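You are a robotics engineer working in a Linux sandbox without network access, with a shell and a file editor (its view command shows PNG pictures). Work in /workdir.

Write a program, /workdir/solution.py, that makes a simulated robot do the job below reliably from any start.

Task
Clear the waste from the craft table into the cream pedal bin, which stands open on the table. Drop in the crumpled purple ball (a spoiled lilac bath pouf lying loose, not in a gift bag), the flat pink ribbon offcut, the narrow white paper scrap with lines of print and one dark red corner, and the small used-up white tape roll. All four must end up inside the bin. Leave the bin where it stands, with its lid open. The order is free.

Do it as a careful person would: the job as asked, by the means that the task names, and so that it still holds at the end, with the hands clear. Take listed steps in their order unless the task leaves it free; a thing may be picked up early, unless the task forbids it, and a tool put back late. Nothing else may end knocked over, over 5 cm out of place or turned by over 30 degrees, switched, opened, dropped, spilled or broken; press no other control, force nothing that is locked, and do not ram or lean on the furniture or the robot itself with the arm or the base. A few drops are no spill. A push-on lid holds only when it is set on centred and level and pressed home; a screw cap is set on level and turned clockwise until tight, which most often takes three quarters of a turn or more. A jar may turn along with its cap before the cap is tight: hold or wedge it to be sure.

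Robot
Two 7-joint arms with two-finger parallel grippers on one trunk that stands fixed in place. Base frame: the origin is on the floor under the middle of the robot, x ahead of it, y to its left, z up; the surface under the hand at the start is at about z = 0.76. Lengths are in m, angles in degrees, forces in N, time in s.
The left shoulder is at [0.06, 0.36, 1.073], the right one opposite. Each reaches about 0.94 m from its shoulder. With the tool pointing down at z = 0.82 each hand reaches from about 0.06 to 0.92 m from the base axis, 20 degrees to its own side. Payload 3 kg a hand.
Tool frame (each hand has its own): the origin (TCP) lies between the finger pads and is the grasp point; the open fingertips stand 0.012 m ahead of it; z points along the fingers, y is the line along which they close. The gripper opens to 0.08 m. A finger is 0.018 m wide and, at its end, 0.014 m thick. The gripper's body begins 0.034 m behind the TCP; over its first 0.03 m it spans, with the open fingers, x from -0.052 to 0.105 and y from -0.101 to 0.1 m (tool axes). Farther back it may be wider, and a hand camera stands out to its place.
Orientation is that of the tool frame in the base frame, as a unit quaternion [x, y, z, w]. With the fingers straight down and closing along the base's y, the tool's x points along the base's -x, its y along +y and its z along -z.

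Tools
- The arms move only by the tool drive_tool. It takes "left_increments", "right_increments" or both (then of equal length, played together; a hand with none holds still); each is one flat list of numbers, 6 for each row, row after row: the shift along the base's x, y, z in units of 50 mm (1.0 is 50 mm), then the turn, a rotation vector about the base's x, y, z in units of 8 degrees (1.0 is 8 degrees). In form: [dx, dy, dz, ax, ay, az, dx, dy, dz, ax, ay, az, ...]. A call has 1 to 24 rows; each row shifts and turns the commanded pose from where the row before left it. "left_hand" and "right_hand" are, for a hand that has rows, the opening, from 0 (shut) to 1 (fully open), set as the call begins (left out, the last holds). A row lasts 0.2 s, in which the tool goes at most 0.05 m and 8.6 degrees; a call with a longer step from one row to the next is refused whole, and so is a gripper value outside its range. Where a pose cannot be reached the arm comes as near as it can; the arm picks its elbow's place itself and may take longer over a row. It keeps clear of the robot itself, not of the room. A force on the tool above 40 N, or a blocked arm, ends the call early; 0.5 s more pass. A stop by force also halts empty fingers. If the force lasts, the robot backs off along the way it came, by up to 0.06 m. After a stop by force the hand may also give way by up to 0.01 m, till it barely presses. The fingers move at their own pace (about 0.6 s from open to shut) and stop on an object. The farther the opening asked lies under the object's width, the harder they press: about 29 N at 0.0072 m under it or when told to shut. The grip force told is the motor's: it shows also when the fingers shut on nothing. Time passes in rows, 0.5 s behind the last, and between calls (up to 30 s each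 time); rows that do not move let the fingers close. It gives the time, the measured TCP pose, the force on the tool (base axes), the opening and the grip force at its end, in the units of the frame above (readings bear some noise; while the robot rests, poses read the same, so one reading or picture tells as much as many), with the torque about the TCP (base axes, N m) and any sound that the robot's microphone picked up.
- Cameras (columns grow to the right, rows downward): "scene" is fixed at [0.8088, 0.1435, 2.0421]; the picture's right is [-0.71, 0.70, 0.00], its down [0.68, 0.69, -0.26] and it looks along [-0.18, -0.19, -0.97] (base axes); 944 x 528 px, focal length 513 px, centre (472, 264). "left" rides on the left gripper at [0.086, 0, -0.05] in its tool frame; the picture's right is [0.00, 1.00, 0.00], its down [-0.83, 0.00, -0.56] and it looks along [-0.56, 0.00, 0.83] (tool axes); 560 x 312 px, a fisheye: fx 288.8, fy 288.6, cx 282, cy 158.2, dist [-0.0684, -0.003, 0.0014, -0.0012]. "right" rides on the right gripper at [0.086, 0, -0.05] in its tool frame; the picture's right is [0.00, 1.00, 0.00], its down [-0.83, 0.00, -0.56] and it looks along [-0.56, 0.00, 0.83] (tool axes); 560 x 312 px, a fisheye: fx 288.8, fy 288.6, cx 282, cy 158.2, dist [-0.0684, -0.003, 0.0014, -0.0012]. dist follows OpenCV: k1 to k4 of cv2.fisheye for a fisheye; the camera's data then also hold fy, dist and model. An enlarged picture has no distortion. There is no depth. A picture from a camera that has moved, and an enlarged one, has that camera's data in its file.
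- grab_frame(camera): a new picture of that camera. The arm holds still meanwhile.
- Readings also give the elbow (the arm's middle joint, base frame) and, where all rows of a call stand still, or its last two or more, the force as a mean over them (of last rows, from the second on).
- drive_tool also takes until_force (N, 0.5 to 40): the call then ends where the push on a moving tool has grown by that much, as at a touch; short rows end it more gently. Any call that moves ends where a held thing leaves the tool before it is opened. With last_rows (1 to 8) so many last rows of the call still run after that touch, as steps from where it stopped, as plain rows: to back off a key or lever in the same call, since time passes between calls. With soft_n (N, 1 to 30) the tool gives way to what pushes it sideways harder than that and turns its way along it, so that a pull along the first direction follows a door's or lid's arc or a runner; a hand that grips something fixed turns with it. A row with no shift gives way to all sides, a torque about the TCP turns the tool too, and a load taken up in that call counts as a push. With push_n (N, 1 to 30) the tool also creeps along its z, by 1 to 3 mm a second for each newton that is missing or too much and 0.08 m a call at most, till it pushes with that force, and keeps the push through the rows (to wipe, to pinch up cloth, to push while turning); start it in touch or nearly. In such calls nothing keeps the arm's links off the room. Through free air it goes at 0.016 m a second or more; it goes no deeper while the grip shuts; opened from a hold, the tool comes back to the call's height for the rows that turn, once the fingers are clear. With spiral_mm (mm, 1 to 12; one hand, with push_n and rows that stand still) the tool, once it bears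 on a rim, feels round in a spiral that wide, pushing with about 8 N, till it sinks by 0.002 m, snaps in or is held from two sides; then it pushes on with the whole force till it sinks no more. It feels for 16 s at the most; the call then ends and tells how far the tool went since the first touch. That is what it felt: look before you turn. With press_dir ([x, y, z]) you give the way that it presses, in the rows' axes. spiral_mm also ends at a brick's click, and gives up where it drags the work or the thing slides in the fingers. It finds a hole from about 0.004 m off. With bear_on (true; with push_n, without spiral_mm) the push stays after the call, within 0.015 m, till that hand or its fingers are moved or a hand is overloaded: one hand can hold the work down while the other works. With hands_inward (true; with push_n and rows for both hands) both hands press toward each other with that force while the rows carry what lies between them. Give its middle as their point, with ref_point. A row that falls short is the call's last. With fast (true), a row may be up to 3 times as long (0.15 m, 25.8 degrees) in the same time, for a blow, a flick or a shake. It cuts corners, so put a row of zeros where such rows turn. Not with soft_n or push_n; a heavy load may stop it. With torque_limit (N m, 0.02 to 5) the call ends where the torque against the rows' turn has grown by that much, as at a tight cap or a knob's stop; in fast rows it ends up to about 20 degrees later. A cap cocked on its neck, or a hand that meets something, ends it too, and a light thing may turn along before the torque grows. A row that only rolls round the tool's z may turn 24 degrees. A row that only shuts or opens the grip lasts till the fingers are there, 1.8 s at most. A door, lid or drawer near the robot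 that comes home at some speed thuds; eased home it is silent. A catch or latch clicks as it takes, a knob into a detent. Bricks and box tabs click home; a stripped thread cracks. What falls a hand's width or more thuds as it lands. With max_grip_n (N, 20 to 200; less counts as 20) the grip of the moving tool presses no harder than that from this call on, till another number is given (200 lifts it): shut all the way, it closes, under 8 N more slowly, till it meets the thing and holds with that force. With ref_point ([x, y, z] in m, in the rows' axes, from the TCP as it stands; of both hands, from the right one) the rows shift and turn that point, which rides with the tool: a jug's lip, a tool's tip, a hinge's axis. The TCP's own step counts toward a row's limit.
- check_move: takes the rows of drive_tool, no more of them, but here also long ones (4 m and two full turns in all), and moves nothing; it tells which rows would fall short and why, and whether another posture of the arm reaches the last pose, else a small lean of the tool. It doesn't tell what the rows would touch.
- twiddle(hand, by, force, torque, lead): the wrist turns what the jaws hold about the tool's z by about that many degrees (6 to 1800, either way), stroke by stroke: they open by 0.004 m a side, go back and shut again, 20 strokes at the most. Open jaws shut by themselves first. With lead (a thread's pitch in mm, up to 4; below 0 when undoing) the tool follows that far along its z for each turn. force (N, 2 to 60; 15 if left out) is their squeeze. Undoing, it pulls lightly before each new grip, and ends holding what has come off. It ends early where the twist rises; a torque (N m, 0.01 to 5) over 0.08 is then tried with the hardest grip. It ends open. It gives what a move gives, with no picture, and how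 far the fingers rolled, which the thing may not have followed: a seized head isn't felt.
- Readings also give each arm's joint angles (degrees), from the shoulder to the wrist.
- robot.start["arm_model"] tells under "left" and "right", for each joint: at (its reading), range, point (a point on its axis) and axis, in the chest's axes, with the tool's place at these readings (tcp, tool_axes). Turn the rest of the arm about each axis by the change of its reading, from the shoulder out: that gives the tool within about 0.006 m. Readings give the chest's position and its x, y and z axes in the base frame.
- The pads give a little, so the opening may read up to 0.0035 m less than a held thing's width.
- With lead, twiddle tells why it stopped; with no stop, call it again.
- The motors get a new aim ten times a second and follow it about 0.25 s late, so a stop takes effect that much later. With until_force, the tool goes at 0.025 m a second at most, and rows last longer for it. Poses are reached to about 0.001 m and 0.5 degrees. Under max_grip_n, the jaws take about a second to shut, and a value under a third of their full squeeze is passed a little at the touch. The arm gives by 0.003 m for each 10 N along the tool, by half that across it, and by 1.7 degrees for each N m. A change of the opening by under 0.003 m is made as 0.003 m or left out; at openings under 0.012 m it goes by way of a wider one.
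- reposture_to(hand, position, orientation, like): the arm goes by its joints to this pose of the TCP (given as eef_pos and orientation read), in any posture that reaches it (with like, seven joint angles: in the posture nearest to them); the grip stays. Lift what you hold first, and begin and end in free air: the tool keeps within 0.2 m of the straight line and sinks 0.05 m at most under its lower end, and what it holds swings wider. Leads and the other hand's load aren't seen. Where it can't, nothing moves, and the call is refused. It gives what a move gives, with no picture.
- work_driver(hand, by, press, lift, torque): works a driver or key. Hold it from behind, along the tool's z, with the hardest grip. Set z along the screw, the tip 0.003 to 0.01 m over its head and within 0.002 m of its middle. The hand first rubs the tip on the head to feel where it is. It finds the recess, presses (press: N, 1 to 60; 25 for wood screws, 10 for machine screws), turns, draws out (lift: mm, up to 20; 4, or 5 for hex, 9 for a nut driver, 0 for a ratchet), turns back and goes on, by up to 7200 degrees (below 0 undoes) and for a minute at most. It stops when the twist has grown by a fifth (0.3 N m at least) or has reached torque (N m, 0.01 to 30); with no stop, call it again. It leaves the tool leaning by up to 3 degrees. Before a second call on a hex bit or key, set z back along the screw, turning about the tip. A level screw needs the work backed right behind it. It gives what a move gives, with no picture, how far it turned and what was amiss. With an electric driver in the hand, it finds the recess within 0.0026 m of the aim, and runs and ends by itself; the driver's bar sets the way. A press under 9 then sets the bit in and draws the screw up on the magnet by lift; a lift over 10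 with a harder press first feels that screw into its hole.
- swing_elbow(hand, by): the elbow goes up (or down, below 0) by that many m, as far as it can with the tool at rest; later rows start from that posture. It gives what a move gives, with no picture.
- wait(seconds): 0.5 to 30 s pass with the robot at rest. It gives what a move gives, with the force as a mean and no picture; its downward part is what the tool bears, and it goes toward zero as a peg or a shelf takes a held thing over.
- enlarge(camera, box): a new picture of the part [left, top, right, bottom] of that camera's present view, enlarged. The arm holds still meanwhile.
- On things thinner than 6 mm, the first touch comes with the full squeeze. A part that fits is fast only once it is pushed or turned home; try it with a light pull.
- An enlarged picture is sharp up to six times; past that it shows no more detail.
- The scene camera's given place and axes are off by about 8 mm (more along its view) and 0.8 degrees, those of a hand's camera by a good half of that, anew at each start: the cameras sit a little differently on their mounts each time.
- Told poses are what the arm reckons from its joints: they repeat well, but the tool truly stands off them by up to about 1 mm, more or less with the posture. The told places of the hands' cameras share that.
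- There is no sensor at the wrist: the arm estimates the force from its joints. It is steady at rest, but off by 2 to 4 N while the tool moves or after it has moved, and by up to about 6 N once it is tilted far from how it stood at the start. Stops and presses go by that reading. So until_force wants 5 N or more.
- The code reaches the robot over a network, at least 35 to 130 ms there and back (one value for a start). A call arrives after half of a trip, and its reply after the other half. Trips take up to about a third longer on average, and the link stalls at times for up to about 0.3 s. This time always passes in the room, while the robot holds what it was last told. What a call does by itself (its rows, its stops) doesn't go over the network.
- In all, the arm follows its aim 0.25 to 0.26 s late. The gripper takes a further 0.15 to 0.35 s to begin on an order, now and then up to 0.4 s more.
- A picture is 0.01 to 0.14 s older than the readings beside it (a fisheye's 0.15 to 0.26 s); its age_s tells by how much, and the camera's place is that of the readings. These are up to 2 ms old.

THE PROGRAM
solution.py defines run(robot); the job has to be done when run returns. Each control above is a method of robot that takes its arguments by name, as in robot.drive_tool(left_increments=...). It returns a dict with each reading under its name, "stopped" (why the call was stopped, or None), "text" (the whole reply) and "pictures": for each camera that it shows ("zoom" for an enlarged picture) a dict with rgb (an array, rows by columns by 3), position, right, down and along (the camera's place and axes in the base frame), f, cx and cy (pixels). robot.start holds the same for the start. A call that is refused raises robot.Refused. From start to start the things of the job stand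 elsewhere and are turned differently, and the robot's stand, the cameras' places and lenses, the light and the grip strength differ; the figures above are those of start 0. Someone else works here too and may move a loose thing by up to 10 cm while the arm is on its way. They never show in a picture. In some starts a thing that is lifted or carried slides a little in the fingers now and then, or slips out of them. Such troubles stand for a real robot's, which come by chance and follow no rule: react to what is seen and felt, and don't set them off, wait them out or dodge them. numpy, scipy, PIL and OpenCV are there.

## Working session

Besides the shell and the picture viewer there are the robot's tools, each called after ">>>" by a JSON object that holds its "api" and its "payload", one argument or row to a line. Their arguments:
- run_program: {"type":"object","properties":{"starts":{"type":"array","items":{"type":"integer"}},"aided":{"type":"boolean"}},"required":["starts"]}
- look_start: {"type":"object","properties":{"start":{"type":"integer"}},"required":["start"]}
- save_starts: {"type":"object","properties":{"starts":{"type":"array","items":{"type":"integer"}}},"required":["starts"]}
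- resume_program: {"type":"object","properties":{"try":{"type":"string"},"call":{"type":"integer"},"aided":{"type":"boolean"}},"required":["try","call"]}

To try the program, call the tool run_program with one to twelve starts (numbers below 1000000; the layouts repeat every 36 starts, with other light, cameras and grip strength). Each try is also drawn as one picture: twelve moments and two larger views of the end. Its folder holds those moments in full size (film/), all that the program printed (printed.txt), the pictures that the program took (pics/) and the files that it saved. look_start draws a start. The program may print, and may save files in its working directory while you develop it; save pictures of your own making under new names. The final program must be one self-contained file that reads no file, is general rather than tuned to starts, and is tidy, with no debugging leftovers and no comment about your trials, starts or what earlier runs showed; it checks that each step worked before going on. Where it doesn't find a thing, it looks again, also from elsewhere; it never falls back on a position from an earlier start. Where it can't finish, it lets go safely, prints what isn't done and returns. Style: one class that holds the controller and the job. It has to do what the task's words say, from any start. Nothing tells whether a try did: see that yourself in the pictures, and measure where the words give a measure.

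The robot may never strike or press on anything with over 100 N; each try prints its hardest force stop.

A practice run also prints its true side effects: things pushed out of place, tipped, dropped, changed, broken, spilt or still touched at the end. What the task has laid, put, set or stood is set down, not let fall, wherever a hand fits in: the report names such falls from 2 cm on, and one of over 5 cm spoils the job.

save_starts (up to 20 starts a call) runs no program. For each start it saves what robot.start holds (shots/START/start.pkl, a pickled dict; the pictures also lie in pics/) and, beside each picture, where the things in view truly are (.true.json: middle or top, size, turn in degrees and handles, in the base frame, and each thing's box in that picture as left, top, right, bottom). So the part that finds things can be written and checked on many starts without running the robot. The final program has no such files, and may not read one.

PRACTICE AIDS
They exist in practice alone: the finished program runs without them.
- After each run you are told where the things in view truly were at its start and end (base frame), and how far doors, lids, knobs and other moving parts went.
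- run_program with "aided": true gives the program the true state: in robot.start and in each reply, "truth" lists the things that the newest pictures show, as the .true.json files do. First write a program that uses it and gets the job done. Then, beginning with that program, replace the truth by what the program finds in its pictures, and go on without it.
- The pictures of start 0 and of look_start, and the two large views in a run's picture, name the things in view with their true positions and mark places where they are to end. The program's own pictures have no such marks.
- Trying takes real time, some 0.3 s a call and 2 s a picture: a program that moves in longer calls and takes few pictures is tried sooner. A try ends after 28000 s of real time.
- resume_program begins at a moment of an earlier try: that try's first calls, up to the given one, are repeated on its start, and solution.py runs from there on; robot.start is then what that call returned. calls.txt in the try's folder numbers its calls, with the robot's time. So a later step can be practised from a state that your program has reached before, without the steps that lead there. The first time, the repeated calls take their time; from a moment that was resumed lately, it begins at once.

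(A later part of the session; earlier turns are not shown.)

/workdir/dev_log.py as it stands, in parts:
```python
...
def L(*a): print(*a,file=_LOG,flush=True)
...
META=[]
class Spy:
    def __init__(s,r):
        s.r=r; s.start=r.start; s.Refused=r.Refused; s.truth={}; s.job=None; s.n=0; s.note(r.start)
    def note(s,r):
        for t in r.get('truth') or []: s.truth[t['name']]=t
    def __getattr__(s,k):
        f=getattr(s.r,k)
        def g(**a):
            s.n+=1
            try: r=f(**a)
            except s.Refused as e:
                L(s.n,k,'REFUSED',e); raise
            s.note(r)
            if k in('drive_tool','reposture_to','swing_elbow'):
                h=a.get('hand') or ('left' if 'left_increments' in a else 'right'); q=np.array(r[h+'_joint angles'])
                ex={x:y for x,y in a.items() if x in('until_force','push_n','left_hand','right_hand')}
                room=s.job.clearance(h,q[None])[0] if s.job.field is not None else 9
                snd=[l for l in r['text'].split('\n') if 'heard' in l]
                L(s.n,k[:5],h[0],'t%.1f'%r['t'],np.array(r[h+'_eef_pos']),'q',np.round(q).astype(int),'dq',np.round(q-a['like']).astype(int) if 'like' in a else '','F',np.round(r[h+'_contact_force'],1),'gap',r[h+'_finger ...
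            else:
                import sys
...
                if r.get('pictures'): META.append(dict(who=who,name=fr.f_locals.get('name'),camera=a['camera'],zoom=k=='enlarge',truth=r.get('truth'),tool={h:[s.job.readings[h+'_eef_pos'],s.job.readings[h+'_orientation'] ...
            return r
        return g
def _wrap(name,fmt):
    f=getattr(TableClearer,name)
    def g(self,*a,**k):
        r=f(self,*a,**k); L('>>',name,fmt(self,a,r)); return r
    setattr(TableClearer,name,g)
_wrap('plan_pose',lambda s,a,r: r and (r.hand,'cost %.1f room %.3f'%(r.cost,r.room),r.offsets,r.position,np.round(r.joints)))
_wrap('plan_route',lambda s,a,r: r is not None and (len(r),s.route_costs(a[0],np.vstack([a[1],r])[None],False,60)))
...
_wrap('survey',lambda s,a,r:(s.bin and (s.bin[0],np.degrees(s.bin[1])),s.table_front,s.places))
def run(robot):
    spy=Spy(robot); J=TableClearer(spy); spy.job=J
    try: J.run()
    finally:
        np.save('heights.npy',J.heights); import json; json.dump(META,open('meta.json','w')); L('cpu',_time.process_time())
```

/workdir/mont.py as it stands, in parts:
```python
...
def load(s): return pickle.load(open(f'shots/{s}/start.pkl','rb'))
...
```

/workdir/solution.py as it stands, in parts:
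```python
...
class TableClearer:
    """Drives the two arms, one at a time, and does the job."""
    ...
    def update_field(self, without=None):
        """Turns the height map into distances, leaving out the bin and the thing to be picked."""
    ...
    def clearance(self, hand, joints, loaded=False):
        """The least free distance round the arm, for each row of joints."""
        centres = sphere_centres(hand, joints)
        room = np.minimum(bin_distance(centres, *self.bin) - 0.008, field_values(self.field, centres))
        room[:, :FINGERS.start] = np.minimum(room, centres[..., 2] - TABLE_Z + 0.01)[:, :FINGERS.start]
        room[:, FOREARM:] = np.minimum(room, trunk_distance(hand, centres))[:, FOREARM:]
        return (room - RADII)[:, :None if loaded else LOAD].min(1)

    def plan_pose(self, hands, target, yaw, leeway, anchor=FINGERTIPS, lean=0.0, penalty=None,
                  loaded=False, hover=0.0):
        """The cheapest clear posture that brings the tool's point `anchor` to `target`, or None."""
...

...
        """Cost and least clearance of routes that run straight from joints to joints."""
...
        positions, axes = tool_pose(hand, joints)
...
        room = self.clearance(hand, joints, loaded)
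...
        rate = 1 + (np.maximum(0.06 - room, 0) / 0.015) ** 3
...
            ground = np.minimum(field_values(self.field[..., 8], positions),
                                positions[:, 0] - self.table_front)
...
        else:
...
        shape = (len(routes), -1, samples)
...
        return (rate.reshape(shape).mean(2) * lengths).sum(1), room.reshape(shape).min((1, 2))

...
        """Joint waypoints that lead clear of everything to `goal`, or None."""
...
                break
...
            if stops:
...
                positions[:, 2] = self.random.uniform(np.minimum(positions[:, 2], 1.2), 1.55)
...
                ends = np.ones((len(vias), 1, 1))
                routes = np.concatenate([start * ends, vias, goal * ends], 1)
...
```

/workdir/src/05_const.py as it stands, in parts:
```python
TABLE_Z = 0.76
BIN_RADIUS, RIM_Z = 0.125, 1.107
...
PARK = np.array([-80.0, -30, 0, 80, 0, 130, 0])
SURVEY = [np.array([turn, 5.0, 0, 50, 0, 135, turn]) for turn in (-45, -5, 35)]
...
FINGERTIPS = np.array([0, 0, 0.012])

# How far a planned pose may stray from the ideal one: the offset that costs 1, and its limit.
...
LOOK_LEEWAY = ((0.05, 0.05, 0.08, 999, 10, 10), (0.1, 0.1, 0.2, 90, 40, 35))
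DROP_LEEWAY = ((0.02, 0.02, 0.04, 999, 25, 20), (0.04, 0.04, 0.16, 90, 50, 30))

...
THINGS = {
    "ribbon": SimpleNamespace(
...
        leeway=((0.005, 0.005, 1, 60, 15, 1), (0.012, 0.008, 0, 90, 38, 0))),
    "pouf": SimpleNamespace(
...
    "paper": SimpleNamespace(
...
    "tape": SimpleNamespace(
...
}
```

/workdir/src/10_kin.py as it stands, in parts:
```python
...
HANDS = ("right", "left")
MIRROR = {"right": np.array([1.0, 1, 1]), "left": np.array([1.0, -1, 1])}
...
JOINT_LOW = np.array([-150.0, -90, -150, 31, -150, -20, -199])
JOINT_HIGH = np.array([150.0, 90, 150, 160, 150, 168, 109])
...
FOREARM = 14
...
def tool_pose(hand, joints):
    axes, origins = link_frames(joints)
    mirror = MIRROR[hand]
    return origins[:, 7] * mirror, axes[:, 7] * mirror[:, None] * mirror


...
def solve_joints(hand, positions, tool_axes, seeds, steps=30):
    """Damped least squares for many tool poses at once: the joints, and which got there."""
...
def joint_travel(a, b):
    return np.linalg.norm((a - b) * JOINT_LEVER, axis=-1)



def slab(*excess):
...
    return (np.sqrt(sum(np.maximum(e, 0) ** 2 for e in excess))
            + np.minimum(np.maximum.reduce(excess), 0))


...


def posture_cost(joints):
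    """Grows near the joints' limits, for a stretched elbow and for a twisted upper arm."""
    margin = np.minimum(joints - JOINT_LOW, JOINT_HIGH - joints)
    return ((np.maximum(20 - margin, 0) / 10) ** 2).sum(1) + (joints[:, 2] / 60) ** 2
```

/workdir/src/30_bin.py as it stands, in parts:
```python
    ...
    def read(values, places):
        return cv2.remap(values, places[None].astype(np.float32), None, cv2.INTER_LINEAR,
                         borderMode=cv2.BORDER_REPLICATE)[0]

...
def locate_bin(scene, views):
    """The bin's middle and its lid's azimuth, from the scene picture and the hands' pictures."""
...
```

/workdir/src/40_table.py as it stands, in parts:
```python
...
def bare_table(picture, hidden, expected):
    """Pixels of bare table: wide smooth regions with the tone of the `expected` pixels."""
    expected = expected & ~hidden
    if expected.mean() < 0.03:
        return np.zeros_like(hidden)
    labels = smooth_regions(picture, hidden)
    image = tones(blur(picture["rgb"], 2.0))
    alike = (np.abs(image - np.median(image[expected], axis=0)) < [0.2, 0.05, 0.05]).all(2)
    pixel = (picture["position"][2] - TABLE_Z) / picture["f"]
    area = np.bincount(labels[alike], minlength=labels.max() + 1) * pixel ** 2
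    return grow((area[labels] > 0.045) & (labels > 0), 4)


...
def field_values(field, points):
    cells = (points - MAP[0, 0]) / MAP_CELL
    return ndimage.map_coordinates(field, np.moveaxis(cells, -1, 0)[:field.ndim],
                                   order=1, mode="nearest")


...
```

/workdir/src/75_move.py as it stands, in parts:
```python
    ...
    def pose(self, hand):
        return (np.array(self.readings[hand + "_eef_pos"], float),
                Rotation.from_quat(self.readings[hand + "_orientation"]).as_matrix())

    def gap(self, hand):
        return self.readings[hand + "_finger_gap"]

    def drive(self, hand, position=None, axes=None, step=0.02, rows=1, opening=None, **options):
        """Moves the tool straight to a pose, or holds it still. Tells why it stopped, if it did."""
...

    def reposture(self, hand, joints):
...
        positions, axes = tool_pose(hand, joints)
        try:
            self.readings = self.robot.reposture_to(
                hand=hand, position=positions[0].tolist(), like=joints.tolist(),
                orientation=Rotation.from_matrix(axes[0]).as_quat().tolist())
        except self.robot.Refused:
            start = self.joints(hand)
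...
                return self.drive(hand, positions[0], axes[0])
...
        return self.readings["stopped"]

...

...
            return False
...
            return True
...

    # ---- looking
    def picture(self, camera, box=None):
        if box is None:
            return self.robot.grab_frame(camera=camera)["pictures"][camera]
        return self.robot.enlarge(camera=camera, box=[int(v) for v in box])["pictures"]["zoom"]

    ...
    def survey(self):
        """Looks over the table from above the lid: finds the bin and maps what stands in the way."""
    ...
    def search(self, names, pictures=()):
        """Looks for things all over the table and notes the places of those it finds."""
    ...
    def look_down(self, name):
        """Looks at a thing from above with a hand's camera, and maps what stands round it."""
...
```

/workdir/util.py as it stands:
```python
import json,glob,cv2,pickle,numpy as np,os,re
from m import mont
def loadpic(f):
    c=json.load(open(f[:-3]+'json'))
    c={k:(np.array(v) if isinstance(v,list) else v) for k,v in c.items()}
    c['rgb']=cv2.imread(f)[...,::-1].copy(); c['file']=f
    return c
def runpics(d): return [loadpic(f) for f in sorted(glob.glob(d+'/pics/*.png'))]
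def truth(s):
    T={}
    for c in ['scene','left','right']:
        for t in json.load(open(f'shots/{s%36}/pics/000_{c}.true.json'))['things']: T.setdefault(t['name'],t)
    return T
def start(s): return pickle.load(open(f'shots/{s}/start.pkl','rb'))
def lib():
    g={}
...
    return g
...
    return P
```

```bash
cd /workdir && python3 - <<'E'
def sub(f,a,b):
    s=open(f).read(); assert a in s,(f,a); open(f,'w').write(s.replace(a,b))
s=open('src/05_const.py').read()
s=s[:s.index('HOVER =')]+'''HOVER, LAST_LOOK = 0.085, 0.04      # how far back along the fingers the close looks are taken
FINGERTIPS = np.array([0, 0, 0.012])

# How far a planned pose may stray from the ideal one: the offset that costs 1, and its limit.
# The columns: forward, along the closing line, up (m), then turn, lean and roll (degrees).
LOOK_LEEWAY = ((0.05, 0.05, 0.08, 999, 10, 10), (0.1, 0.1, 0.2, 90, 40, 35))
DROP_LEEWAY = ((0.02, 0.02, 0.04, 999, 25, 20), (0.04, 0.04, 0.16, 90, 50, 30))

# `yaw` turns the hand against the thing's length; the fingers close from `opening` to `grip`.
THINGS = {
    "ribbon": SimpleNamespace(
        size=(0.085, 0.045, 0.006), yaw=0, opening=0.08, grip=0,
        leeway=((0.005, 0.005, 1, 60, 15, 1), (0.012, 0.008, 0, 90, 38, 0))),
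    "pouf": SimpleNamespace(
        size=(0.096, 0.07, 0.024), yaw=0, opening=0.08, grip=0.061,
        leeway=((1, 1, 1, 3, 8, 1), (0, 0, 0, 8, 38, 0))),
    "paper": SimpleNamespace(
        size=(0.11, 0.04, 0.001), yaw=90, opening=0.056, grip=0,
        leeway=((0.005, 0.01, 1, 8, 15, 1), (0.007, 0.016, 0, 12, 30, 0))),
    "tape": SimpleNamespace(
        size=(0.043, 0.043, 0.019), yaw=0, opening=0.08, grip=0.035,
        leeway=((1, 1, 1, 999, 10, 1), (0, 0, 0, 90, 35, 0))),
}
'''
open('src/05_const.py','w').write(s)
sub('src/30_bin.py','''    def slab(*excess):
        return (np.sqrt(sum(np.maximum(e, 0) ** 2 for e in excess))
                + np.minimum(np.maximum.reduce(excess), 0))

''','')
sub('src/10_kin.py','''def posture_cost(''','''def slab(*excess):
    """Distance from a solid, given how far the points lie outside each of its faces."""
    return (np.sqrt(sum(np.maximum(e, 0) ** 2 for e in excess))
            + np.minimum(np.maximum.reduce(excess), 0))


def trunk_distance(hand, points):
    """Distance of points from the trunk with its shoulders and from the other, parked arm."""
    x, y, z = np.moveaxis(points * MIRROR[hand], -1, 0)
    return np.minimum(slab(x - 0.15, -0.46 - y, z - 1.16), slab(x - 0.15, -0.1 - y))


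def posture_cost(''')
sub('src/70_plan.py','np.minimum(room, centres[..., 0] - 0.12)[:, FOREARM:]','np.minimum(room, trunk_distance(hand, centres))[:, FOREARM:]')
sub('src/40_table.py','area[labels] > 0.012','area[labels] > 0.045')
s=open('src/70_plan.py').read()
s=s[:s.index('    def route_costs')]+'''    def route_costs(self, hand, routes, loaded, samples):
        """Cost and least clearance of routes that run straight from joints to joints."""
        share = ((np.arange(samples) + self.random.random()) / samples)[:, None]
        joints = (routes[:, :-1, None] + share * np.diff(routes, axis=1)[:, :, None]).reshape(-1, 7)
        positions, axes = tool_pose(hand, joints)
        height = positions[:, 2] - TABLE_Z
        room = self.clearance(hand, joints, loaded)
        ends = routes[0, [0, -1]]
        for end, cramped in zip(ends, 0.02 - self.clearance(hand, ends, loaded)):
            room += np.maximum(cramped - 0.15 * joint_travel(joints, end), 0)
        room = np.minimum(room, height - 0.035)
        rate = 1 + (np.maximum(0.06 - room, 0) / 0.015) ** 3
        if loaded:      # what slips out should not fall far, and land on open table
            beside_bin = np.linalg.norm(positions[:, :2] - self.bin[0], axis=1) > 0.08
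            ground = np.minimum(field_values(self.field[..., 8], positions),
                                positions[:, 0] - self.table_front)
            rate += beside_bin * 10 * height * (2 - np.clip(ground / 0.15, 0, 1))
            rate += 10 * np.maximum(axes[:, 2, 2] + 0.8, 0)
        else:
            rate += 20 * np.maximum(0.22 - height, 0)
        shape = (len(routes), -1, samples)
        lengths = joint_travel(routes[:, 1:], routes[:, :-1]) + 0.08
        return (rate.reshape(shape).mean(2) * lengths).sum(1), room.reshape(shape).min((1, 2))

    def plan_route(self, hand, start, goal, loaded=False):
        """Joint waypoints that lead clear of everything to `goal`, or None."""
        best, best_cost = None, np.inf
        for stops, count in ((0, 8), (1, 200), (2, 200), (2, 800), (3, 800)):
            if best is not None and count > 200:
                break
            share = np.sort(self.random.uniform(-0.3, 1.3, (count, stops)).clip(0, 1))
            vias = start + share[..., None] * (goal - start)
            if stops:
                positions, axes = tool_pose(hand, vias.reshape(-1, 7))
                positions[:, :2] += self.random.normal(0, 0.07, (len(positions), 2))
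                positions[:, 2] = self.random.uniform(np.minimum(positions[:, 2], 1.2), 1.55)
                vias = solve_joints(hand, positions, axes, vias.reshape(-1, 7), 6)[0].reshape(vias.shape)
            for spread in np.geomspace(12, 1, 10 if stops else 1):
                ends = np.ones((len(vias), 1, 1))
                routes = np.concatenate([start * ends, vias, goal * ends], 1)
                order = np.argsort(self.route_costs(hand, routes, loaded, 14)[0])
                vias = vias[order[np.arange(64) % 8]]
                vias[8:] += spread * self.random.normal(size=vias[8:].shape)
                vias = np.clip(vias, JOINT_LOW + 5, JOINT_HIGH - 5)
            cost, room = self.route_costs(hand, routes[order[:1]], loaded, 80)
            if room[0] > 0.015 and cost[0] < best_cost:
                best, best_cost = routes[order[0], 1:], cost[0]
        return best
'''
open('src/70_plan.py','w').write(s)
s=open('src/75_move.py').read()
a=s.index('    def reposture'); b=s.index('    # ---- looking')
s=s[:a]+'''    def reposture(self, hand, joints):
        """Moves the arm by its joints, in parts if need be. Tells why it stopped, if it did."""
        positions, axes = tool_pose(hand, joints)
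        try:
            self.readings = self.robot.reposture_to(
                hand=hand, position=positions[0].tolist(), like=joints.tolist(),
                orientation=Rotation.from_matrix(axes[0]).as_quat().tolist())
        except self.robot.Refused:
            start = self.joints(hand)
            if joint_travel(start, joints) < 0.15:
                return self.drive(hand, positions[0], axes[0])
            return self.reposture(hand, (start + joints) / 2) or self.reposture(hand, joints)
        return self.readings["stopped"]

    def follow(self, hand, route):
        """Goes along a route, if there is one. Tells whether the arm got to its end."""
        return route is not None and not any(self.reposture(hand, joints) for joints in route)

    def travel(self, hand, goal):
        """Takes the empty hand to a posture by a clear route. Tells whether it got there."""
        if goal is not PARK and not self.travel(HANDS[hand == "right"], PARK):
            return False
        if joint_travel(self.joints(hand), goal) < (0.1 if goal is PARK else 0.003):
            return True
        return self.follow(hand, self.plan_route(hand, self.joints(hand), goal))

'''+s[b:]
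open('src/75_move.py','w').write(s)
E
cat > src/80_job.py <<'E'

    # ---- the job
    def plan_grasp(self, name, place, hands):
        thing = THINGS[name]
        self.update_field(place)
        return self.plan_pose(hands, np.r_[place.centre, TABLE_Z + 0.002], place.angle + thing.yaw,
                              thing.leeway, hover=HOVER)

    def plan_carry(self, hand, start):
        """The route from a posture to where the hand lets go over the bin, or None."""
        spot = self.plan_pose([hand], np.r_[self.bin[0], RIM_Z + 0.01], 0, DROP_LEEWAY, loaded=True)
        return spot and self.plan_route(hand, start, spot.joints, loaded=True)

    def approach(self, name):
        """Brings an open hand just over a thing, following it if it is moved. Gives the grasp."""
        place = self.look_down(name) or self.places[name]
        grasp = self.plan_grasp(name, place, HANDS)
        for _ in range(5):
            if not grasp or not self.travel(grasp.hand, grasp.joints):
                return None
            hand, seen = grasp.hand, self.find(name, self.picture(grasp.hand))
            if not seen:
                return None
            moved = np.linalg.norm(seen.centre - place.centre) > 0.02
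            place = self.places[name] = seen
            grasp = self.plan_grasp(name, place, HANDS if moved else [hand])
            if moved or not grasp or joint_travel(grasp.joints, self.joints(hand)) > 0.12:
                continue
            grasp.carry = self.plan_carry(hand, grasp.joints)
            if grasp.carry is None:
                return None
            along = grasp.axes[:, 2]
            self.drive(hand, grasp.position - HOVER * along, grasp.axes, opening=THINGS[name].opening)
            stopped = self.drive(hand, grasp.position - LAST_LOOK * along, grasp.axes, step=0.012)
            seen = not stopped and self.find(name, self.picture(hand))
            if seen and np.linalg.norm(seen.centre - place.centre) < 0.008:
                return grasp
            self.drive(hand, grasp.position - HOVER * along, opening=0.08)
        return None

    def holds(self, name, hand):
        return self.gap(hand) > THINGS[name].grip * 1.02 + 0.0004

    def pick(self, name, grasp):
        """Lowers the fingertips to the table, grips and lifts. Tells whether the thing came up."""
        thing, hand, along = THINGS[name], grasp.hand, grasp.axes[:, 2]
        for force in (5, 8):
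            self.drive(hand, grasp.position + 0.008 * along, grasp.axes, step=0.003, until_force=force)
            landed = self.pose(hand)[0][2] < grasp.position[2] + 0.005
            if landed:
                break
        if landed and thing.grip:
            self.drive(hand, self.pose(hand)[0] + [0, 0, 0.0005], rows=5, opening=thing.grip)
        elif landed:
            self.drive(hand, rows=3, push_n=5, press_dir=[0, 0, -1])
            self.drive(hand, rows=8, opening=0, push_n=5, press_dir=[0, 0, -1])
        self.drive(hand, grasp.position - HOVER * along)
        if landed and self.holds(name, hand):
            return True
        self.drive(hand, rows=4, opening=0.08)
        return False

    def drop(self, name, grasp):
        """Carries the thing over the bin and lets it go. Tells whether it did."""
        hand = grasp.hand
        there = self.follow(hand, grasp.carry)
        held = self.holds(name, hand)
        before = self.picture(hand)
        self.drive(hand, rows=6, opening=0.08)
        after = self.picture(hand)
        return there and held

    def run(self):
        if not self.survey():
            print("Not done: the bin was not found.")
            return
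        left = list(THINGS)
        for _ in range(3):
            for name in list(left):
                grasp = self.places[name] and self.approach(name)
                if grasp and self.pick(name, grasp) and self.drop(name, grasp):
                    left.remove(name)
            if not left:
                break
            self.search(left)
        self.search(THINGS)
        print("Not done:", left)


def run(robot):
    TableClearer(robot).run()
E
python3 - <<'E'
s=open('/workdir/dev_log.py').read()
s=s.replace("r and (len(r),s.route_costs(a[0],np.array([[s.joints(a[0])]+r]),a[2],60)))","r is not None and (len(r),s.route_costs(a[0],np.vstack([a[1],r])[None],False,60)))")
s=s.replace("_wrap('pick',lambda s,a,r:(a,r)); _wrap('drop',lambda s,a,r:(a,r))","_wrap('pick',lambda s,a,r:(a[0],r)); _wrap('drop',lambda s,a,r:(a[0],r)); _wrap('approach',lambda s,a,r:(a[0],bool(r)))")
s=s.replace("            else: L(s.n,k,a)\n","""            else:
                import sys
                fr=sys._getframe(2); who=fr.f_code.co_name if fr.f_code.co_name[0]!='<' else fr.f_back.f_code.co_name
                L(s.n,k,a,who)
                if r.get('pictures'): META.append(dict(who=who,name=fr.f_locals.get('name'),camera=a['camera'],zoom=k=='enlarge',truth=r.get('truth'),tool={h:[s.job.readings[h+'_eef_pos'],s.job.readings[h+'_orientation'],s.job.readings[h+'_finger_gap']] for h in HANDS}))
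""")
s=s.replace("class Spy:","META=[]\nclass Spy:")
s=s.replace("np.save('heights.npy',J.heights);","np.save('heights.npy',J.heights); import json; json.dump(META,open('meta.json','w'));")
open('/workdir/dev_log.py','w').write(s)
s=open('/workdir/dev_aid.py').read().replace("    L('truth',name,t['centre'])\n","")
open('/workdir/dev_aid.py','w').write(s)
s=open('/workdir/util.py').read()
s=s[:s.index('def lib(')]+'''def lib():
    g={}
    exec(compile(''.join(open(f).read() for f in sorted(glob.glob('src/*.py'))),'lib','exec'),g)
    return g
def tagged(d):
    P=runpics(d)[3:]; M=json.load(open(d+'/meta.json')); assert len(P)==len(M),(d,len(P),len(M))
    for p,m in zip(P,M): p.update(m)
    return P
'''
open('/workdir/util.py','w').write(s)
E
cat > ev.sh <<'E'
#!/bin/bash
# short event summary of runs
for d in "$@"; do echo -n "$(basename $d): "; awk '/^>> (approach|pick|drop)/{ if ($0 ~ /False/) printf "%s%s FAIL; ",$2,$3 } /REFUSED/{printf "refused@%s; ",$1} /left the tool/{printf "SLIP@%s %s %s %s %s; ",$1,$5,$6,$7,$8} /plan_pose None/{printf "nopose; "} /plan_route False/{printf "noroute; "} /room/{for(i=1;i<=NF;i++) if($i=="room" && $1!=">>" && $(i+1)<0.012) printf "room%s@%s; ",$(i+1),$1} /^cpu/{printf "cpu %d",$2}' $d/log.txt; echo; done
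E
chmod +x ev.sh; cat src/*.py dev_log.py dev_aid.py > solution.py && python3 -c "import solution" && python3 - <<'E'
from util import *
globals().update(lib())
for s in [27,18,14,31,1,8]:
    P=runpics(f'runs/008_start{s}'); T=truth(s)
    c,az=locate_bin(P[3],[p for p in P[8:] if 'zoom' not in p['file']])
    b=np.array(T['pedal bin']['centre'][:2]); d=np.array(T['pedal bin lid']['centre'][:2])-b
    print(s,np.round(c-b,3),round(np.degrees(az)-np.degrees(np.arctan2(d[1],d[0]))%360,1))
E
```

```text
27 [-0.    -0.005] -0.2
18 [-0.007 -0.   ] -0.7
14 [ 0.008 -0.011] 1.0
31 [ 0.001 -0.01 ] 0.0
1 [-0.001 -0.001] -0.7
8 [-0.    -0.004] 0.7
```

>>> {"api": "run_program", "payload": {
  "starts": [0,1,2,3,10,14,17,18,24,29,31,33],
  "aided": true
}}

```text
start 0: the program ran to its end; ended at 181 s after 118 calls; force stops 0; side effects: none; picture: runs/013_start0/film.png
truly, at the start (base frame, m): packed bath pouf middle [0.652, -0.321, 0.772], turned 0.0 degrees; pedal bin middle [0.575, -0.019, 0.932], turned 97.0 degrees; paper scrap middle [0.833, -0.352, 0.761], its own corners [[0.879, -0.316, 0.76], [0.774, -0.35, 0.76], [0.786, -0.388, 0.76], [0.891, -0.354, 0.76]], 100% lying open; ribbon offcut middle [0.84, -0.217, 0.762]; tape roll middle [0.814, 0.316, 0.769], turned -55.0 degrees; pedal bin lid middle [0.428, -0.037, 1.234], turned to 94.0 degrees (shut 0.0, open 94.0)
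truly, at the end (base frame, m): packed bath pouf middle [0.571, -0.019, 0.796], turned -142.0 degrees; pedal bin middle [0.575, -0.019, 0.932], turned 97.0 degrees; paper scrap middle [0.657, 0.006, 0.796], its own corners [[0.66, -0.022, 0.821], [0.616, 0.007, 0.784], [0.636, 0.042, 0.787], [0.687, 0.007, 0.823]], 64% lying open; ribbon offcut middle [0.616, -0.091, 0.787]; tape roll middle [0.604, 0.007, 0.801], turned 177.0 degrees
truly, parts that move: pedal bin lid turns from 0 (shut) to 94 (open) degrees: 94 at the start, 94 to 94 on the way, 94 at the end; turntable plate turns from 0 (shut) to 360 (open) degrees: 0 at the start, 0 to 0 on the way, 0 at the end; pedal turns from 0 (shut) to 6 (open) degrees: -0 at the start, -0 to -0 on the way, -0 at the end
Not done: []

start 1: the program ran to its end; ended at 248 s after 145 calls; force stops 0; side effects: none; picture: runs/013_start1/film.png
truly, at the start (base frame, m): packed bath pouf middle [0.452, -0.021, 0.772], turned 0.0 degrees; pedal bin middle [0.378, 0.339, 0.932], turned -141.0 degrees; paper scrap middle [0.633, -0.052, 0.761], its own corners [[0.679, -0.016, 0.76], [0.574, -0.05, 0.76], [0.586, -0.088, 0.76], [0.691, -0.054, 0.76]], 100% lying open; ribbon offcut middle [0.64, 0.083, 0.762]; tape roll middle [0.549, 0.68, 0.769], turned -46.0 degrees; pedal bin lid middle [0.471, 0.223, 1.234], turned to 94.0 degrees (shut 0.0, open 94.0); empty gift bag back handle middle [0.415, -0.248, 1.007], turned -88.0 degrees; empty gift bag front handle middle [0.415, -0.281, 1.001], turned -90.0 degrees
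truly, at the end (base frame, m): packed bath pouf middle [0.426, 0.286, 0.796], turned -71.0 degrees; pedal bin middle [0.378, 0.339, 0.932], turned -141.0 degrees; paper scrap middle [0.633, -0.052, 0.761], its own corners [[0.679, -0.016, 0.76], [0.574, -0.05, 0.76], [0.586, -0.088, 0.76], [0.691, -0.054, 0.76]], 100% lying open; ribbon offcut middle [0.64, 0.083, 0.762]; tape roll middle [0.383, 0.337, 0.793], turned 165.0 degrees
truly, parts that move: pedal bin lid turns from 0 (shut) to 94 (open) degrees: 94 at the start, 94 to 94 on the way, 94 at the end; turntable plate turns from 0 (shut) to 360 (open) degrees: 0 at the start, 0 to 0 on the way, 0 at the end; pedal turns from 0 (shut) to 6 (open) degrees: -0 at the start, -0 to -0 on the way, -0 at the end
Not done: ['ribbon', 'paper']

start 2: the program ran to its end; ended at 177 s after 122 calls; force stops 0; side effects: none; picture: runs/013_start2/film.png
truly, at the start (base frame, m): packed bath pouf middle [0.452, -0.321, 0.772], turned 0.0 degrees; pedal bin middle [0.433, 0.052, 0.933], turned 111.0 degrees; paper scrap middle [0.633, -0.352, 0.761], its own corners [[0.679, -0.316, 0.76], [0.574, -0.35, 0.76], [0.586, -0.388, 0.76], [0.691, -0.354, 0.76]], 100% lying open; ribbon offcut middle [0.64, -0.217, 0.762]; tape roll middle [0.679, 0.4, 0.769], turned 161.0 degrees; pedal bin lid middle [0.295, -0.002, 1.234], turned to 94.0 degrees (shut 0.0, open 94.0)
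truly, at the end (base frame, m): packed bath pouf middle [0.434, 0.054, 0.796], turned -123.0 degrees; pedal bin middle [0.433, 0.052, 0.933], turned 111.0 degrees; paper scrap middle [0.488, 0.082, 0.795], its own corners [[0.476, 0.123, 0.784], [0.521, 0.08, 0.818], [0.496, 0.05, 0.82], [0.446, 0.096, 0.784]], 73% lying open; tape roll middle [0.394, 0.008, 0.794], turned 102.0 degrees
truly, parts that move: pedal bin lid turns from 0 (shut) to 94 (open) degrees: 94 at the start, 94 to 94 on the way, 94 at the end; turntable plate turns from 0 (shut) to 360 (open) degrees: 0 at the start, 0 to 0 on the way, 0 at the end; pedal turns from 0 (shut) to 6 (open) degrees: -0 at the start, -0 to -0 on the way, -0 at the end
Not done: []

start 3: the program ran to its end; ended at 205 s after 147 calls; force stops 0; side effects: none; picture: runs/013_start3/film.png
truly, at the start (base frame, m): packed bath pouf middle [0.552, -0.321, 0.772], turned 0.0 degrees; pedal bin middle [0.544, 0.004, 0.933], turned 4.0 degrees; paper scrap middle [0.733, -0.352, 0.761], its own corners [[0.779, -0.316, 0.76], [0.674, -0.35, 0.76], [0.686, -0.388, 0.76], [0.791, -0.354, 0.76]], 100% lying open; ribbon offcut middle [0.74, -0.217, 0.762]; tape roll middle [0.691, 0.224, 0.769], turned -145.0 degrees; pedal bin lid middle [0.534, 0.152, 1.234], turned to 94.0 degrees (shut 0.0, open 94.0); empty gift bag back handle middle [0.515, -0.548, 1.007], turned -88.0 degrees; empty gift bag front handle middle [0.515, -0.581, 1.001], turned -90.0 degrees
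truly, at the end (base frame, m): packed bath pouf middle [0.598, -0.191, 0.771], turned 112.0 degrees; pedal bin middle [0.544, 0.004, 0.933], turned 4.0 degrees; paper scrap middle [0.591, 0.044, 0.795], its own corners [[0.566, 0.074, 0.786], [0.568, 0.012, 0.79], [0.601, 0.004, 0.795], [0.605, 0.085, 0.784]], 77% lying open; tape roll middle [0.532, 0.0, 0.794], turned -131.0 degrees
truly, parts that move: pedal bin lid turns from 0 (shut) to 94 (open) degrees: 94 at the start, 94 to 94 on the way, 94 at the end; pedal turns from 0 (shut) to 6 (open) degrees: -0 at the start, -0 to -0 on the way, -0 at the end; turntable plate turns from 0 (shut) to 360 (open) degrees: 0 at the start, 0 to 0 on the way, 0 at the end
Not done: ['pouf']

start 10: the program ran to its end; ended at 219 s after 150 calls; force stops 0; side effects: none; picture: runs/013_start10/film.png
truly, at the start (base frame, m): packed bath pouf middle [0.452, -0.021, 0.772], turned 0.0 degrees; pedal bin middle [0.379, 0.238, 0.932], turned 158.0 degrees; paper scrap middle [0.633, -0.052, 0.761], its own corners [[0.679, -0.016, 0.76], [0.574, -0.05, 0.76], [0.586, -0.088, 0.76], [0.691, -0.054, 0.76]], 100% lying open; ribbon offcut middle [0.64, 0.083, 0.762]; tape roll middle [0.538, 0.568, 0.769], turned -97.0 degrees; pedal bin lid middle [0.323, 0.101, 1.234], turned to 94.0 degrees (shut 0.0, open 94.0); empty gift bag back handle middle [0.415, -0.248, 1.007], turned -88.0 degrees; empty gift bag front handle middle [0.415, -0.281, 1.001], turned -90.0 degrees
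truly, at the end (base frame, m): packed bath pouf middle [0.307, 0.27, 0.795], turned 158.0 degrees; pedal bin middle [0.379, 0.238, 0.932], turned 158.0 degrees; paper scrap middle [0.633, -0.052, 0.761], its own corners [[0.679, -0.016, 0.76], [0.574, -0.05, 0.76], [0.586, -0.088, 0.76], [0.691, -0.054, 0.76]], 100% lying open; tape roll middle [0.379, 0.235, 0.793], turned 55.0 degrees
truly, parts that move: pedal bin lid turns from 0 (shut) to 94 (open) degrees: 94 at the start, 94 to 94 on the way, 94 at the end; turntable plate turns from 0 (shut) to 360 (open) degrees: 0 at the start, 0 to 0 on the way, 0 at the end; spray button slides from 0 (shut) to 4 (open) mm: -0 at the start, -0 to -0 on the way, -0 at the end; pedal turns from 0 (shut) to 6 (open) degrees: -0 at the start, -0 to -0 on the way, -0 at the end
Not done: ['paper']

start 14: the program ran to its end; ended at 225 s after 141 calls; force stops 0; side effects: none; picture: runs/013_start14/film.png
truly, at the start (base frame, m): packed bath pouf middle [0.652, -0.321, 0.772], turned 0.0 degrees; pedal bin middle [0.574, 0.019, 0.932], turned 129.0 degrees; paper scrap middle [0.833, -0.352, 0.761], its own corners [[0.879, -0.316, 0.76], [0.774, -0.35, 0.76], [0.786, -0.388, 0.76], [0.891, -0.354, 0.76]], 100% lying open; ribbon offcut middle [0.84, -0.217, 0.762]; tape roll middle [0.811, 0.246, 0.769], turned -50.0 degrees; pedal bin lid middle [0.459, -0.074, 1.234], turned to 94.0 degrees (shut 0.0, open 94.0)
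truly, at the end (base frame, m): packed bath pouf middle [0.6, 0.005, 0.796], turned 4.0 degrees; pedal bin middle [0.574, 0.019, 0.932], turned 129.0 degrees; paper scrap middle [0.833, -0.352, 0.761], its own corners [[0.879, -0.316, 0.76], [0.774, -0.35, 0.76], [0.786, -0.388, 0.76], [0.891, -0.354, 0.76]], 100% lying open; tape roll middle [0.5, -0.041, 0.793], turned -85.0 degrees
truly, parts that move: pedal bin lid turns from 0 (shut) to 94 (open) degrees: 94 at the start, 94 to 94 on the way, 94 at the end; turntable plate turns from 0 (shut) to 360 (open) degrees: 0 at the start, 0 to 0 on the way, 0 at the end; pedal turns from 0 (shut) to 6 (open) degrees: -0 at the start, -0 to -0 on the way, -0 at the end; spray button slides from 0 (shut) to 4 (open) mm: -0 at the start, -0 to -0 on the way, -0 at the end
Not done: ['paper']

start 17: the program ran to its end; ended at 230 s after 157 calls; force stops 1, the hardest at 89 N; side effects: none; picture: runs/013_start17/film.png
truly, at the start (base frame, m): packed bath pouf middle [0.452, -0.021, 0.772], turned 0.0 degrees; pedal bin middle [0.388, 0.28, 0.932], turned -120.0 degrees; paper scrap middle [0.633, -0.052, 0.761], its own corners [[0.679, -0.016, 0.76], [0.574, -0.05, 0.76], [0.586, -0.088, 0.76], [0.691, -0.054, 0.76]], 100% lying open; ribbon offcut middle [0.64, 0.083, 0.762]; tape roll middle [0.523, 0.611, 0.769], turned -40.0 degrees; pedal bin lid middle [0.516, 0.206, 1.234], turned to 94.0 degrees (shut 0.0, open 94.0); empty gift bag back handle middle [0.415, -0.248, 1.007], turned -88.0 degrees; empty gift bag front handle middle [0.415, -0.281, 1.001], turned -90.0 degrees
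truly, at the end (base frame, m): packed bath pouf middle [0.389, 0.287, 0.796], turned 9.0 degrees; pedal bin middle [0.388, 0.28, 0.932], turned -120.0 degrees; paper scrap middle [0.633, -0.052, 0.761], its own corners [[0.679, -0.016, 0.76], [0.574, -0.05, 0.76], [0.586, -0.088, 0.76], [0.691, -0.054, 0.76]], 100% lying open; tape roll middle [0.446, 0.263, 0.793], turned 33.0 degrees
truly, parts that move: pedal bin lid turns from 0 (shut) to 94 (open) degrees: 94 at the start, 93.1 to 94 on the way, 94 at the end; turntable plate turns from 0 (shut) to 360 (open) degrees: 0 at the start, 0 to 0 on the way, 0 at the end; pedal turns from 0 (shut) to 6 (open) degrees: -0 at the start, -0 to -0 on the way, -0 at the end
Not done: ['paper']

start 18: the program ran to its end; ended at 192 s after 122 calls; force stops 0; side effects: none; picture: runs/013_start18/film.png
truly, at the start (base frame, m): packed bath pouf middle [0.402, -0.771, 0.772], turned 0.0 degrees; pedal bin middle [0.363, -0.242, 0.932], turned -13.0 degrees; paper scrap middle [0.582, -0.802, 0.761], its own corners [[0.629, -0.766, 0.76], [0.524, -0.8, 0.76], [0.536, -0.838, 0.76], [0.641, -0.804, 0.76]], 100% lying open; ribbon offcut middle [0.59, -0.667, 0.762]; tape roll middle [0.466, -0.047, 0.769], turned -11.0 degrees; pedal bin lid middle [0.397, -0.098, 1.234], turned to 94.0 degrees (shut 0.0, open 94.0)
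truly, at the end (base frame, m): packed bath pouf middle [0.286, -0.255, 0.795], turned 170.0 degrees; pedal bin middle [0.363, -0.242, 0.932], turned -13.0 degrees; paper scrap middle [0.348, -0.158, 0.804], its own corners [[0.308, -0.154, 0.792], [0.347, -0.147, 0.843], [0.368, -0.18, 0.834], [0.327, -0.188, 0.784]], 61% lying open; ribbon offcut middle [0.353, -0.163, 0.789]; tape roll middle [0.351, -0.244, 0.793], turned -117.0 degrees
truly, parts that move: pedal bin lid turns from 0 (shut) to 94 (open) degrees: 94 at the start, 94 to 94 on the way, 94 at the end; turntable plate turns from 0 (shut) to 360 (open) degrees: 0 at the start, 0 to 0 on the way, 0 at the end; pedal turns from 0 (shut) to 6 (open) degrees: -0 at the start, -0 to -0 on the way, -0 at the end
Not done: []

start 24: the program ran to its end; ended at 220 s after 145 calls; force stops 0; side effects: none; picture: runs/013_start24/film.png
truly, at the start (base frame, m): packed bath pouf middle [0.652, -0.321, 0.772], turned 0.0 degrees; pedal bin middle [0.576, 0.083, 0.932], turned 75.0 degrees; paper scrap middle [0.833, -0.352, 0.761], its own corners [[0.879, -0.316, 0.76], [0.774, -0.35, 0.76], [0.786, -0.388, 0.76], [0.891, -0.354, 0.76]], 100% lying open; ribbon offcut middle [0.84, -0.217, 0.762]; tape roll middle [0.825, 0.395, 0.769], turned 124.0 degrees; pedal bin lid middle [0.433, 0.12, 1.234], turned to 94.0 degrees (shut 0.0, open 94.0); empty gift bag back handle middle [0.615, -0.548, 1.007], turned -88.0 degrees
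truly, at the end (base frame, m): packed bath pouf middle [0.539, 0.136, 0.796], turned 30.0 degrees; pedal bin middle [0.576, 0.083, 0.932], turned 75.0 degrees; paper scrap middle [0.63, 0.081, 0.792], its own corners [[0.606, 0.118, 0.784], [0.605, 0.045, 0.788], [0.644, 0.038, 0.784], [0.645, 0.127, 0.787]], 86% lying open; tape roll middle [0.521, 0.006, 0.806], turned 172.0 degrees
truly, parts that move: pedal bin lid turns from 0 (shut) to 94 (open) degrees: 94 at the start, 94 to 94 on the way, 94 at the end; pedal turns from 0 (shut) to 6 (open) degrees: -0 at the start, -0 to -0 on the way, -0 at the end; turntable plate turns from 0 (shut) to 360 (open) degrees: 0 at the start, 0 to 0 on the way, 0 at the end
Not done: []

start 29: the program ran to its end; ended at 196 s after 131 calls; force stops 0; side effects: none; picture: runs/013_start29/film.png
truly, at the start (base frame, m): packed bath pouf middle [0.552, -0.071, 0.772], turned 0.0 degrees; pedal bin middle [0.499, 0.262, 0.932], turned -21.0 degrees; paper scrap middle [0.733, -0.102, 0.761], its own corners [[0.779, -0.066, 0.76], [0.674, -0.1, 0.76], [0.686, -0.138, 0.76], [0.791, -0.104, 0.76]], 100% lying open; ribbon offcut middle [0.74, 0.033, 0.762]; tape roll middle [0.771, 0.641, 0.769], turned -179.0 degrees; pedal bin lid middle [0.552, 0.4, 1.234], turned to 94.0 degrees (shut 0.0, open 94.0); empty gift bag back handle middle [0.515, -0.298, 1.007], turned -88.0 degrees
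truly, at the end (base frame, m): packed bath pouf middle [0.435, 0.284, 0.796], turned -2.0 degrees; pedal bin middle [0.499, 0.262, 0.932], turned -21.0 degrees; paper scrap middle [0.563, 0.257, 0.806], its own corners [[0.525, 0.254, 0.823], [0.581, 0.223, 0.822], [0.59, 0.231, 0.784], [0.528, 0.262, 0.784]], 36% lying open; ribbon offcut middle [0.578, 0.308, 0.79]; tape roll middle [0.503, 0.262, 0.793], turned 163.0 degrees
truly, parts that move: pedal bin lid turns from 0 (shut) to 94 (open) degrees: 94 at the start, 94 to 94 on the way, 94 at the end; turntable plate turns from 0 (shut) to 360 (open) degrees: 0 at the start, 0 to 0 on the way, 0 at the end; pedal turns from 0 (shut) to 6 (open) degrees: -0 at the start, -0 to -0 on the way, -0 at the end
Not done: []

start 31: the program ran to its end; ended at 258 s after 159 calls; force stops 0; side effects: none; picture: runs/013_start31/film.png
truly, at the start (base frame, m): packed bath pouf middle [0.602, 0.029, 0.772], turned 0.0 degrees; pedal bin middle [0.493, 0.277, 0.932], turned -171.0 degrees; paper scrap middle [0.783, -0.002, 0.761], its own corners [[0.829, 0.034, 0.76], [0.724, 0.0, 0.76], [0.736, -0.038, 0.76], [0.841, -0.004, 0.76]], 100% lying open; ribbon offcut middle [0.79, 0.133, 0.762]; tape roll middle [0.701, 0.646, 0.769], turned 78.0 degrees; pedal bin lid middle [0.516, 0.131, 1.234], turned to 94.0 degrees (shut 0.0, open 94.0)
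truly, at the end (base frame, m): packed bath pouf middle [0.557, 0.253, 0.796], turned -23.0 degrees; pedal bin middle [0.493, 0.277, 0.932], turned -171.0 degrees; paper scrap middle [0.783, -0.002, 0.761], its own corners [[0.829, 0.034, 0.76], [0.724, 0.0, 0.76], [0.736, -0.038, 0.76], [0.841, -0.004, 0.76]], 100% lying open; ribbon offcut middle [0.462, 0.206, 0.787]; tape roll middle [0.492, 0.269, 0.793], turned -73.0 degrees; soap box middle [0.815, -0.056, 0.79], turned -164.0 degrees; paint pen middle [0.798, -0.129, 0.87], turned -90.0 degrees; paint pen cap middle [0.794, -0.121, 0.921], turned -90.0 degrees; paint pen middle [0.833, -0.143, 0.869], turned -89.0 degrees; pen cup middle [0.808, -0.154, 0.841], turned -90.0 degrees; small craft mat middle [0.917, -0.016, 0.761], turned -170.0 degrees; ribbon spool middle [0.868, -0.121, 0.895], turned -90.0 degrees; paint pen middle [0.785, -0.164, 0.87], turned -90.0 degrees; paint pen cap middle [0.843, -0.14, 0.921], turned -89.0 degrees; paint pen cap middle [0.777, -0.168, 0.921], turned -90.0 degrees; ribbon spool middle [0.918, -0.129, 0.842], turned -50.0 degrees
truly, parts that move: pedal bin lid turns from 0 (shut) to 94 (open) degrees: 94 at the start, 94 to 94 on the way, 94 at the end; pedal turns from 0 (shut) to 6 (open) degrees: -0 at the start, -0 to -0 on the way, -0 at the end; turntable plate turns from 0 (shut) to 360 (open) degrees: 0 at the start, 0 to 0 on the way, 0 at the end
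Not done: ['paper']

start 33: the program ran to its end; ended at 203 s after 128 calls; force stops 0; side effects: none; picture: runs/013_start33/film.png
truly, at the start (base frame, m): packed bath pouf middle [0.502, -0.071, 0.772], turned 0.0 degrees; pedal bin middle [0.473, 0.191, 0.932], turned -28.0 degrees; paper scrap middle [0.683, -0.102, 0.761], its own corners [[0.729, -0.066, 0.76], [0.624, -0.1, 0.76], [0.636, -0.138, 0.76], [0.741, -0.104, 0.76]], 100% lying open; ribbon offcut middle [0.69, 0.033, 0.762]; tape roll middle [0.721, 0.596, 0.769], turned -105.0 degrees; pedal bin lid middle [0.543, 0.321, 1.234], turned to 94.0 degrees (shut 0.0, open 94.0)
truly, at the end (base frame, m): packed bath pouf middle [0.494, 0.163, 0.796], turned 117.0 degrees; pedal bin middle [0.473, 0.191, 0.932], turned -28.0 degrees; paper scrap middle [0.396, 0.241, 0.8], its own corners [[0.386, 0.213, 0.786], [0.37, 0.241, 0.833], [0.41, 0.241, 0.839], [0.424, 0.223, 0.784]], 49% lying open; tape roll middle [0.435, 0.263, 0.794], turned -122.0 degrees
truly, parts that move: pedal bin lid turns from 0 (shut) to 94 (open) degrees: 94 at the start, 94 to 94 on the way, 94 at the end; turntable plate turns from 0 (shut) to 360 (open) degrees: 0 at the start, 0 to 0 on the way, 0 at the end; pedal turns from 0 (shut) to 6 (open) degrees: -0 at the start, -0 to -0 on the way, -0 at the end
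Not done: []
```

```bash
cd /workdir && ./ev.sh runs/013_*
```

```text
013_start0: room0.010@78; room0.010@80; room0.010@86; cpu 21
013_start1: noroute; approach('ribbon', FAIL; noroute; approach('paper', FAIL; refused@94; noroute; approach('ribbon', FAIL; noroute; approach('paper', FAIL; noroute; approach('ribbon', FAIL; noroute; approach('paper', FAIL; cpu 54
013_start10: refused@43; refused@45; noroute; approach('ribbon', FAIL; refused@66; noroute; approach('paper', FAIL; noroute; approach('paper', FAIL; noroute; approach('paper', FAIL; cpu 42
013_start14: room0.011@81; noroute; approach('paper', FAIL; noroute; noroute; approach('paper', FAIL; noroute; approach('paper', FAIL; noroute; cpu 44
013_start17: refused@72; room0.009@86; noroute; approach('paper', FAIL; refused@119; room-0.029@122; approach('paper', FAIL; noroute; approach('paper', FAIL; noroute; cpu 38
013_start18: refused@108; cpu 21
013_start2: cpu 21
013_start24: refused@53; SLIP@107 [0.824 0.395 0.858] q; pick('tape', FAIL; cpu 25
013_start29: refused@40; refused@42; refused@97; cpu 22
013_start3: SLIP@68 [ 0.634 -0.255 1.058]; drop('pouf', FAIL; refused@105; nopose; approach('pouf', FAIL; nopose; approach('pouf', FAIL; cpu 27
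013_start31: noroute; approach('ribbon', FAIL; refused@56; noroute; approach('paper', FAIL; SLIP@86 [0.634 0.643 0.86 ]; pick('tape', FAIL; noroute; approach('paper', FAIL; room0.002@146; noroute; approach('paper', FAIL; noroute; noroute; cpu 53
013_start33: refused@39; cpu 24
```

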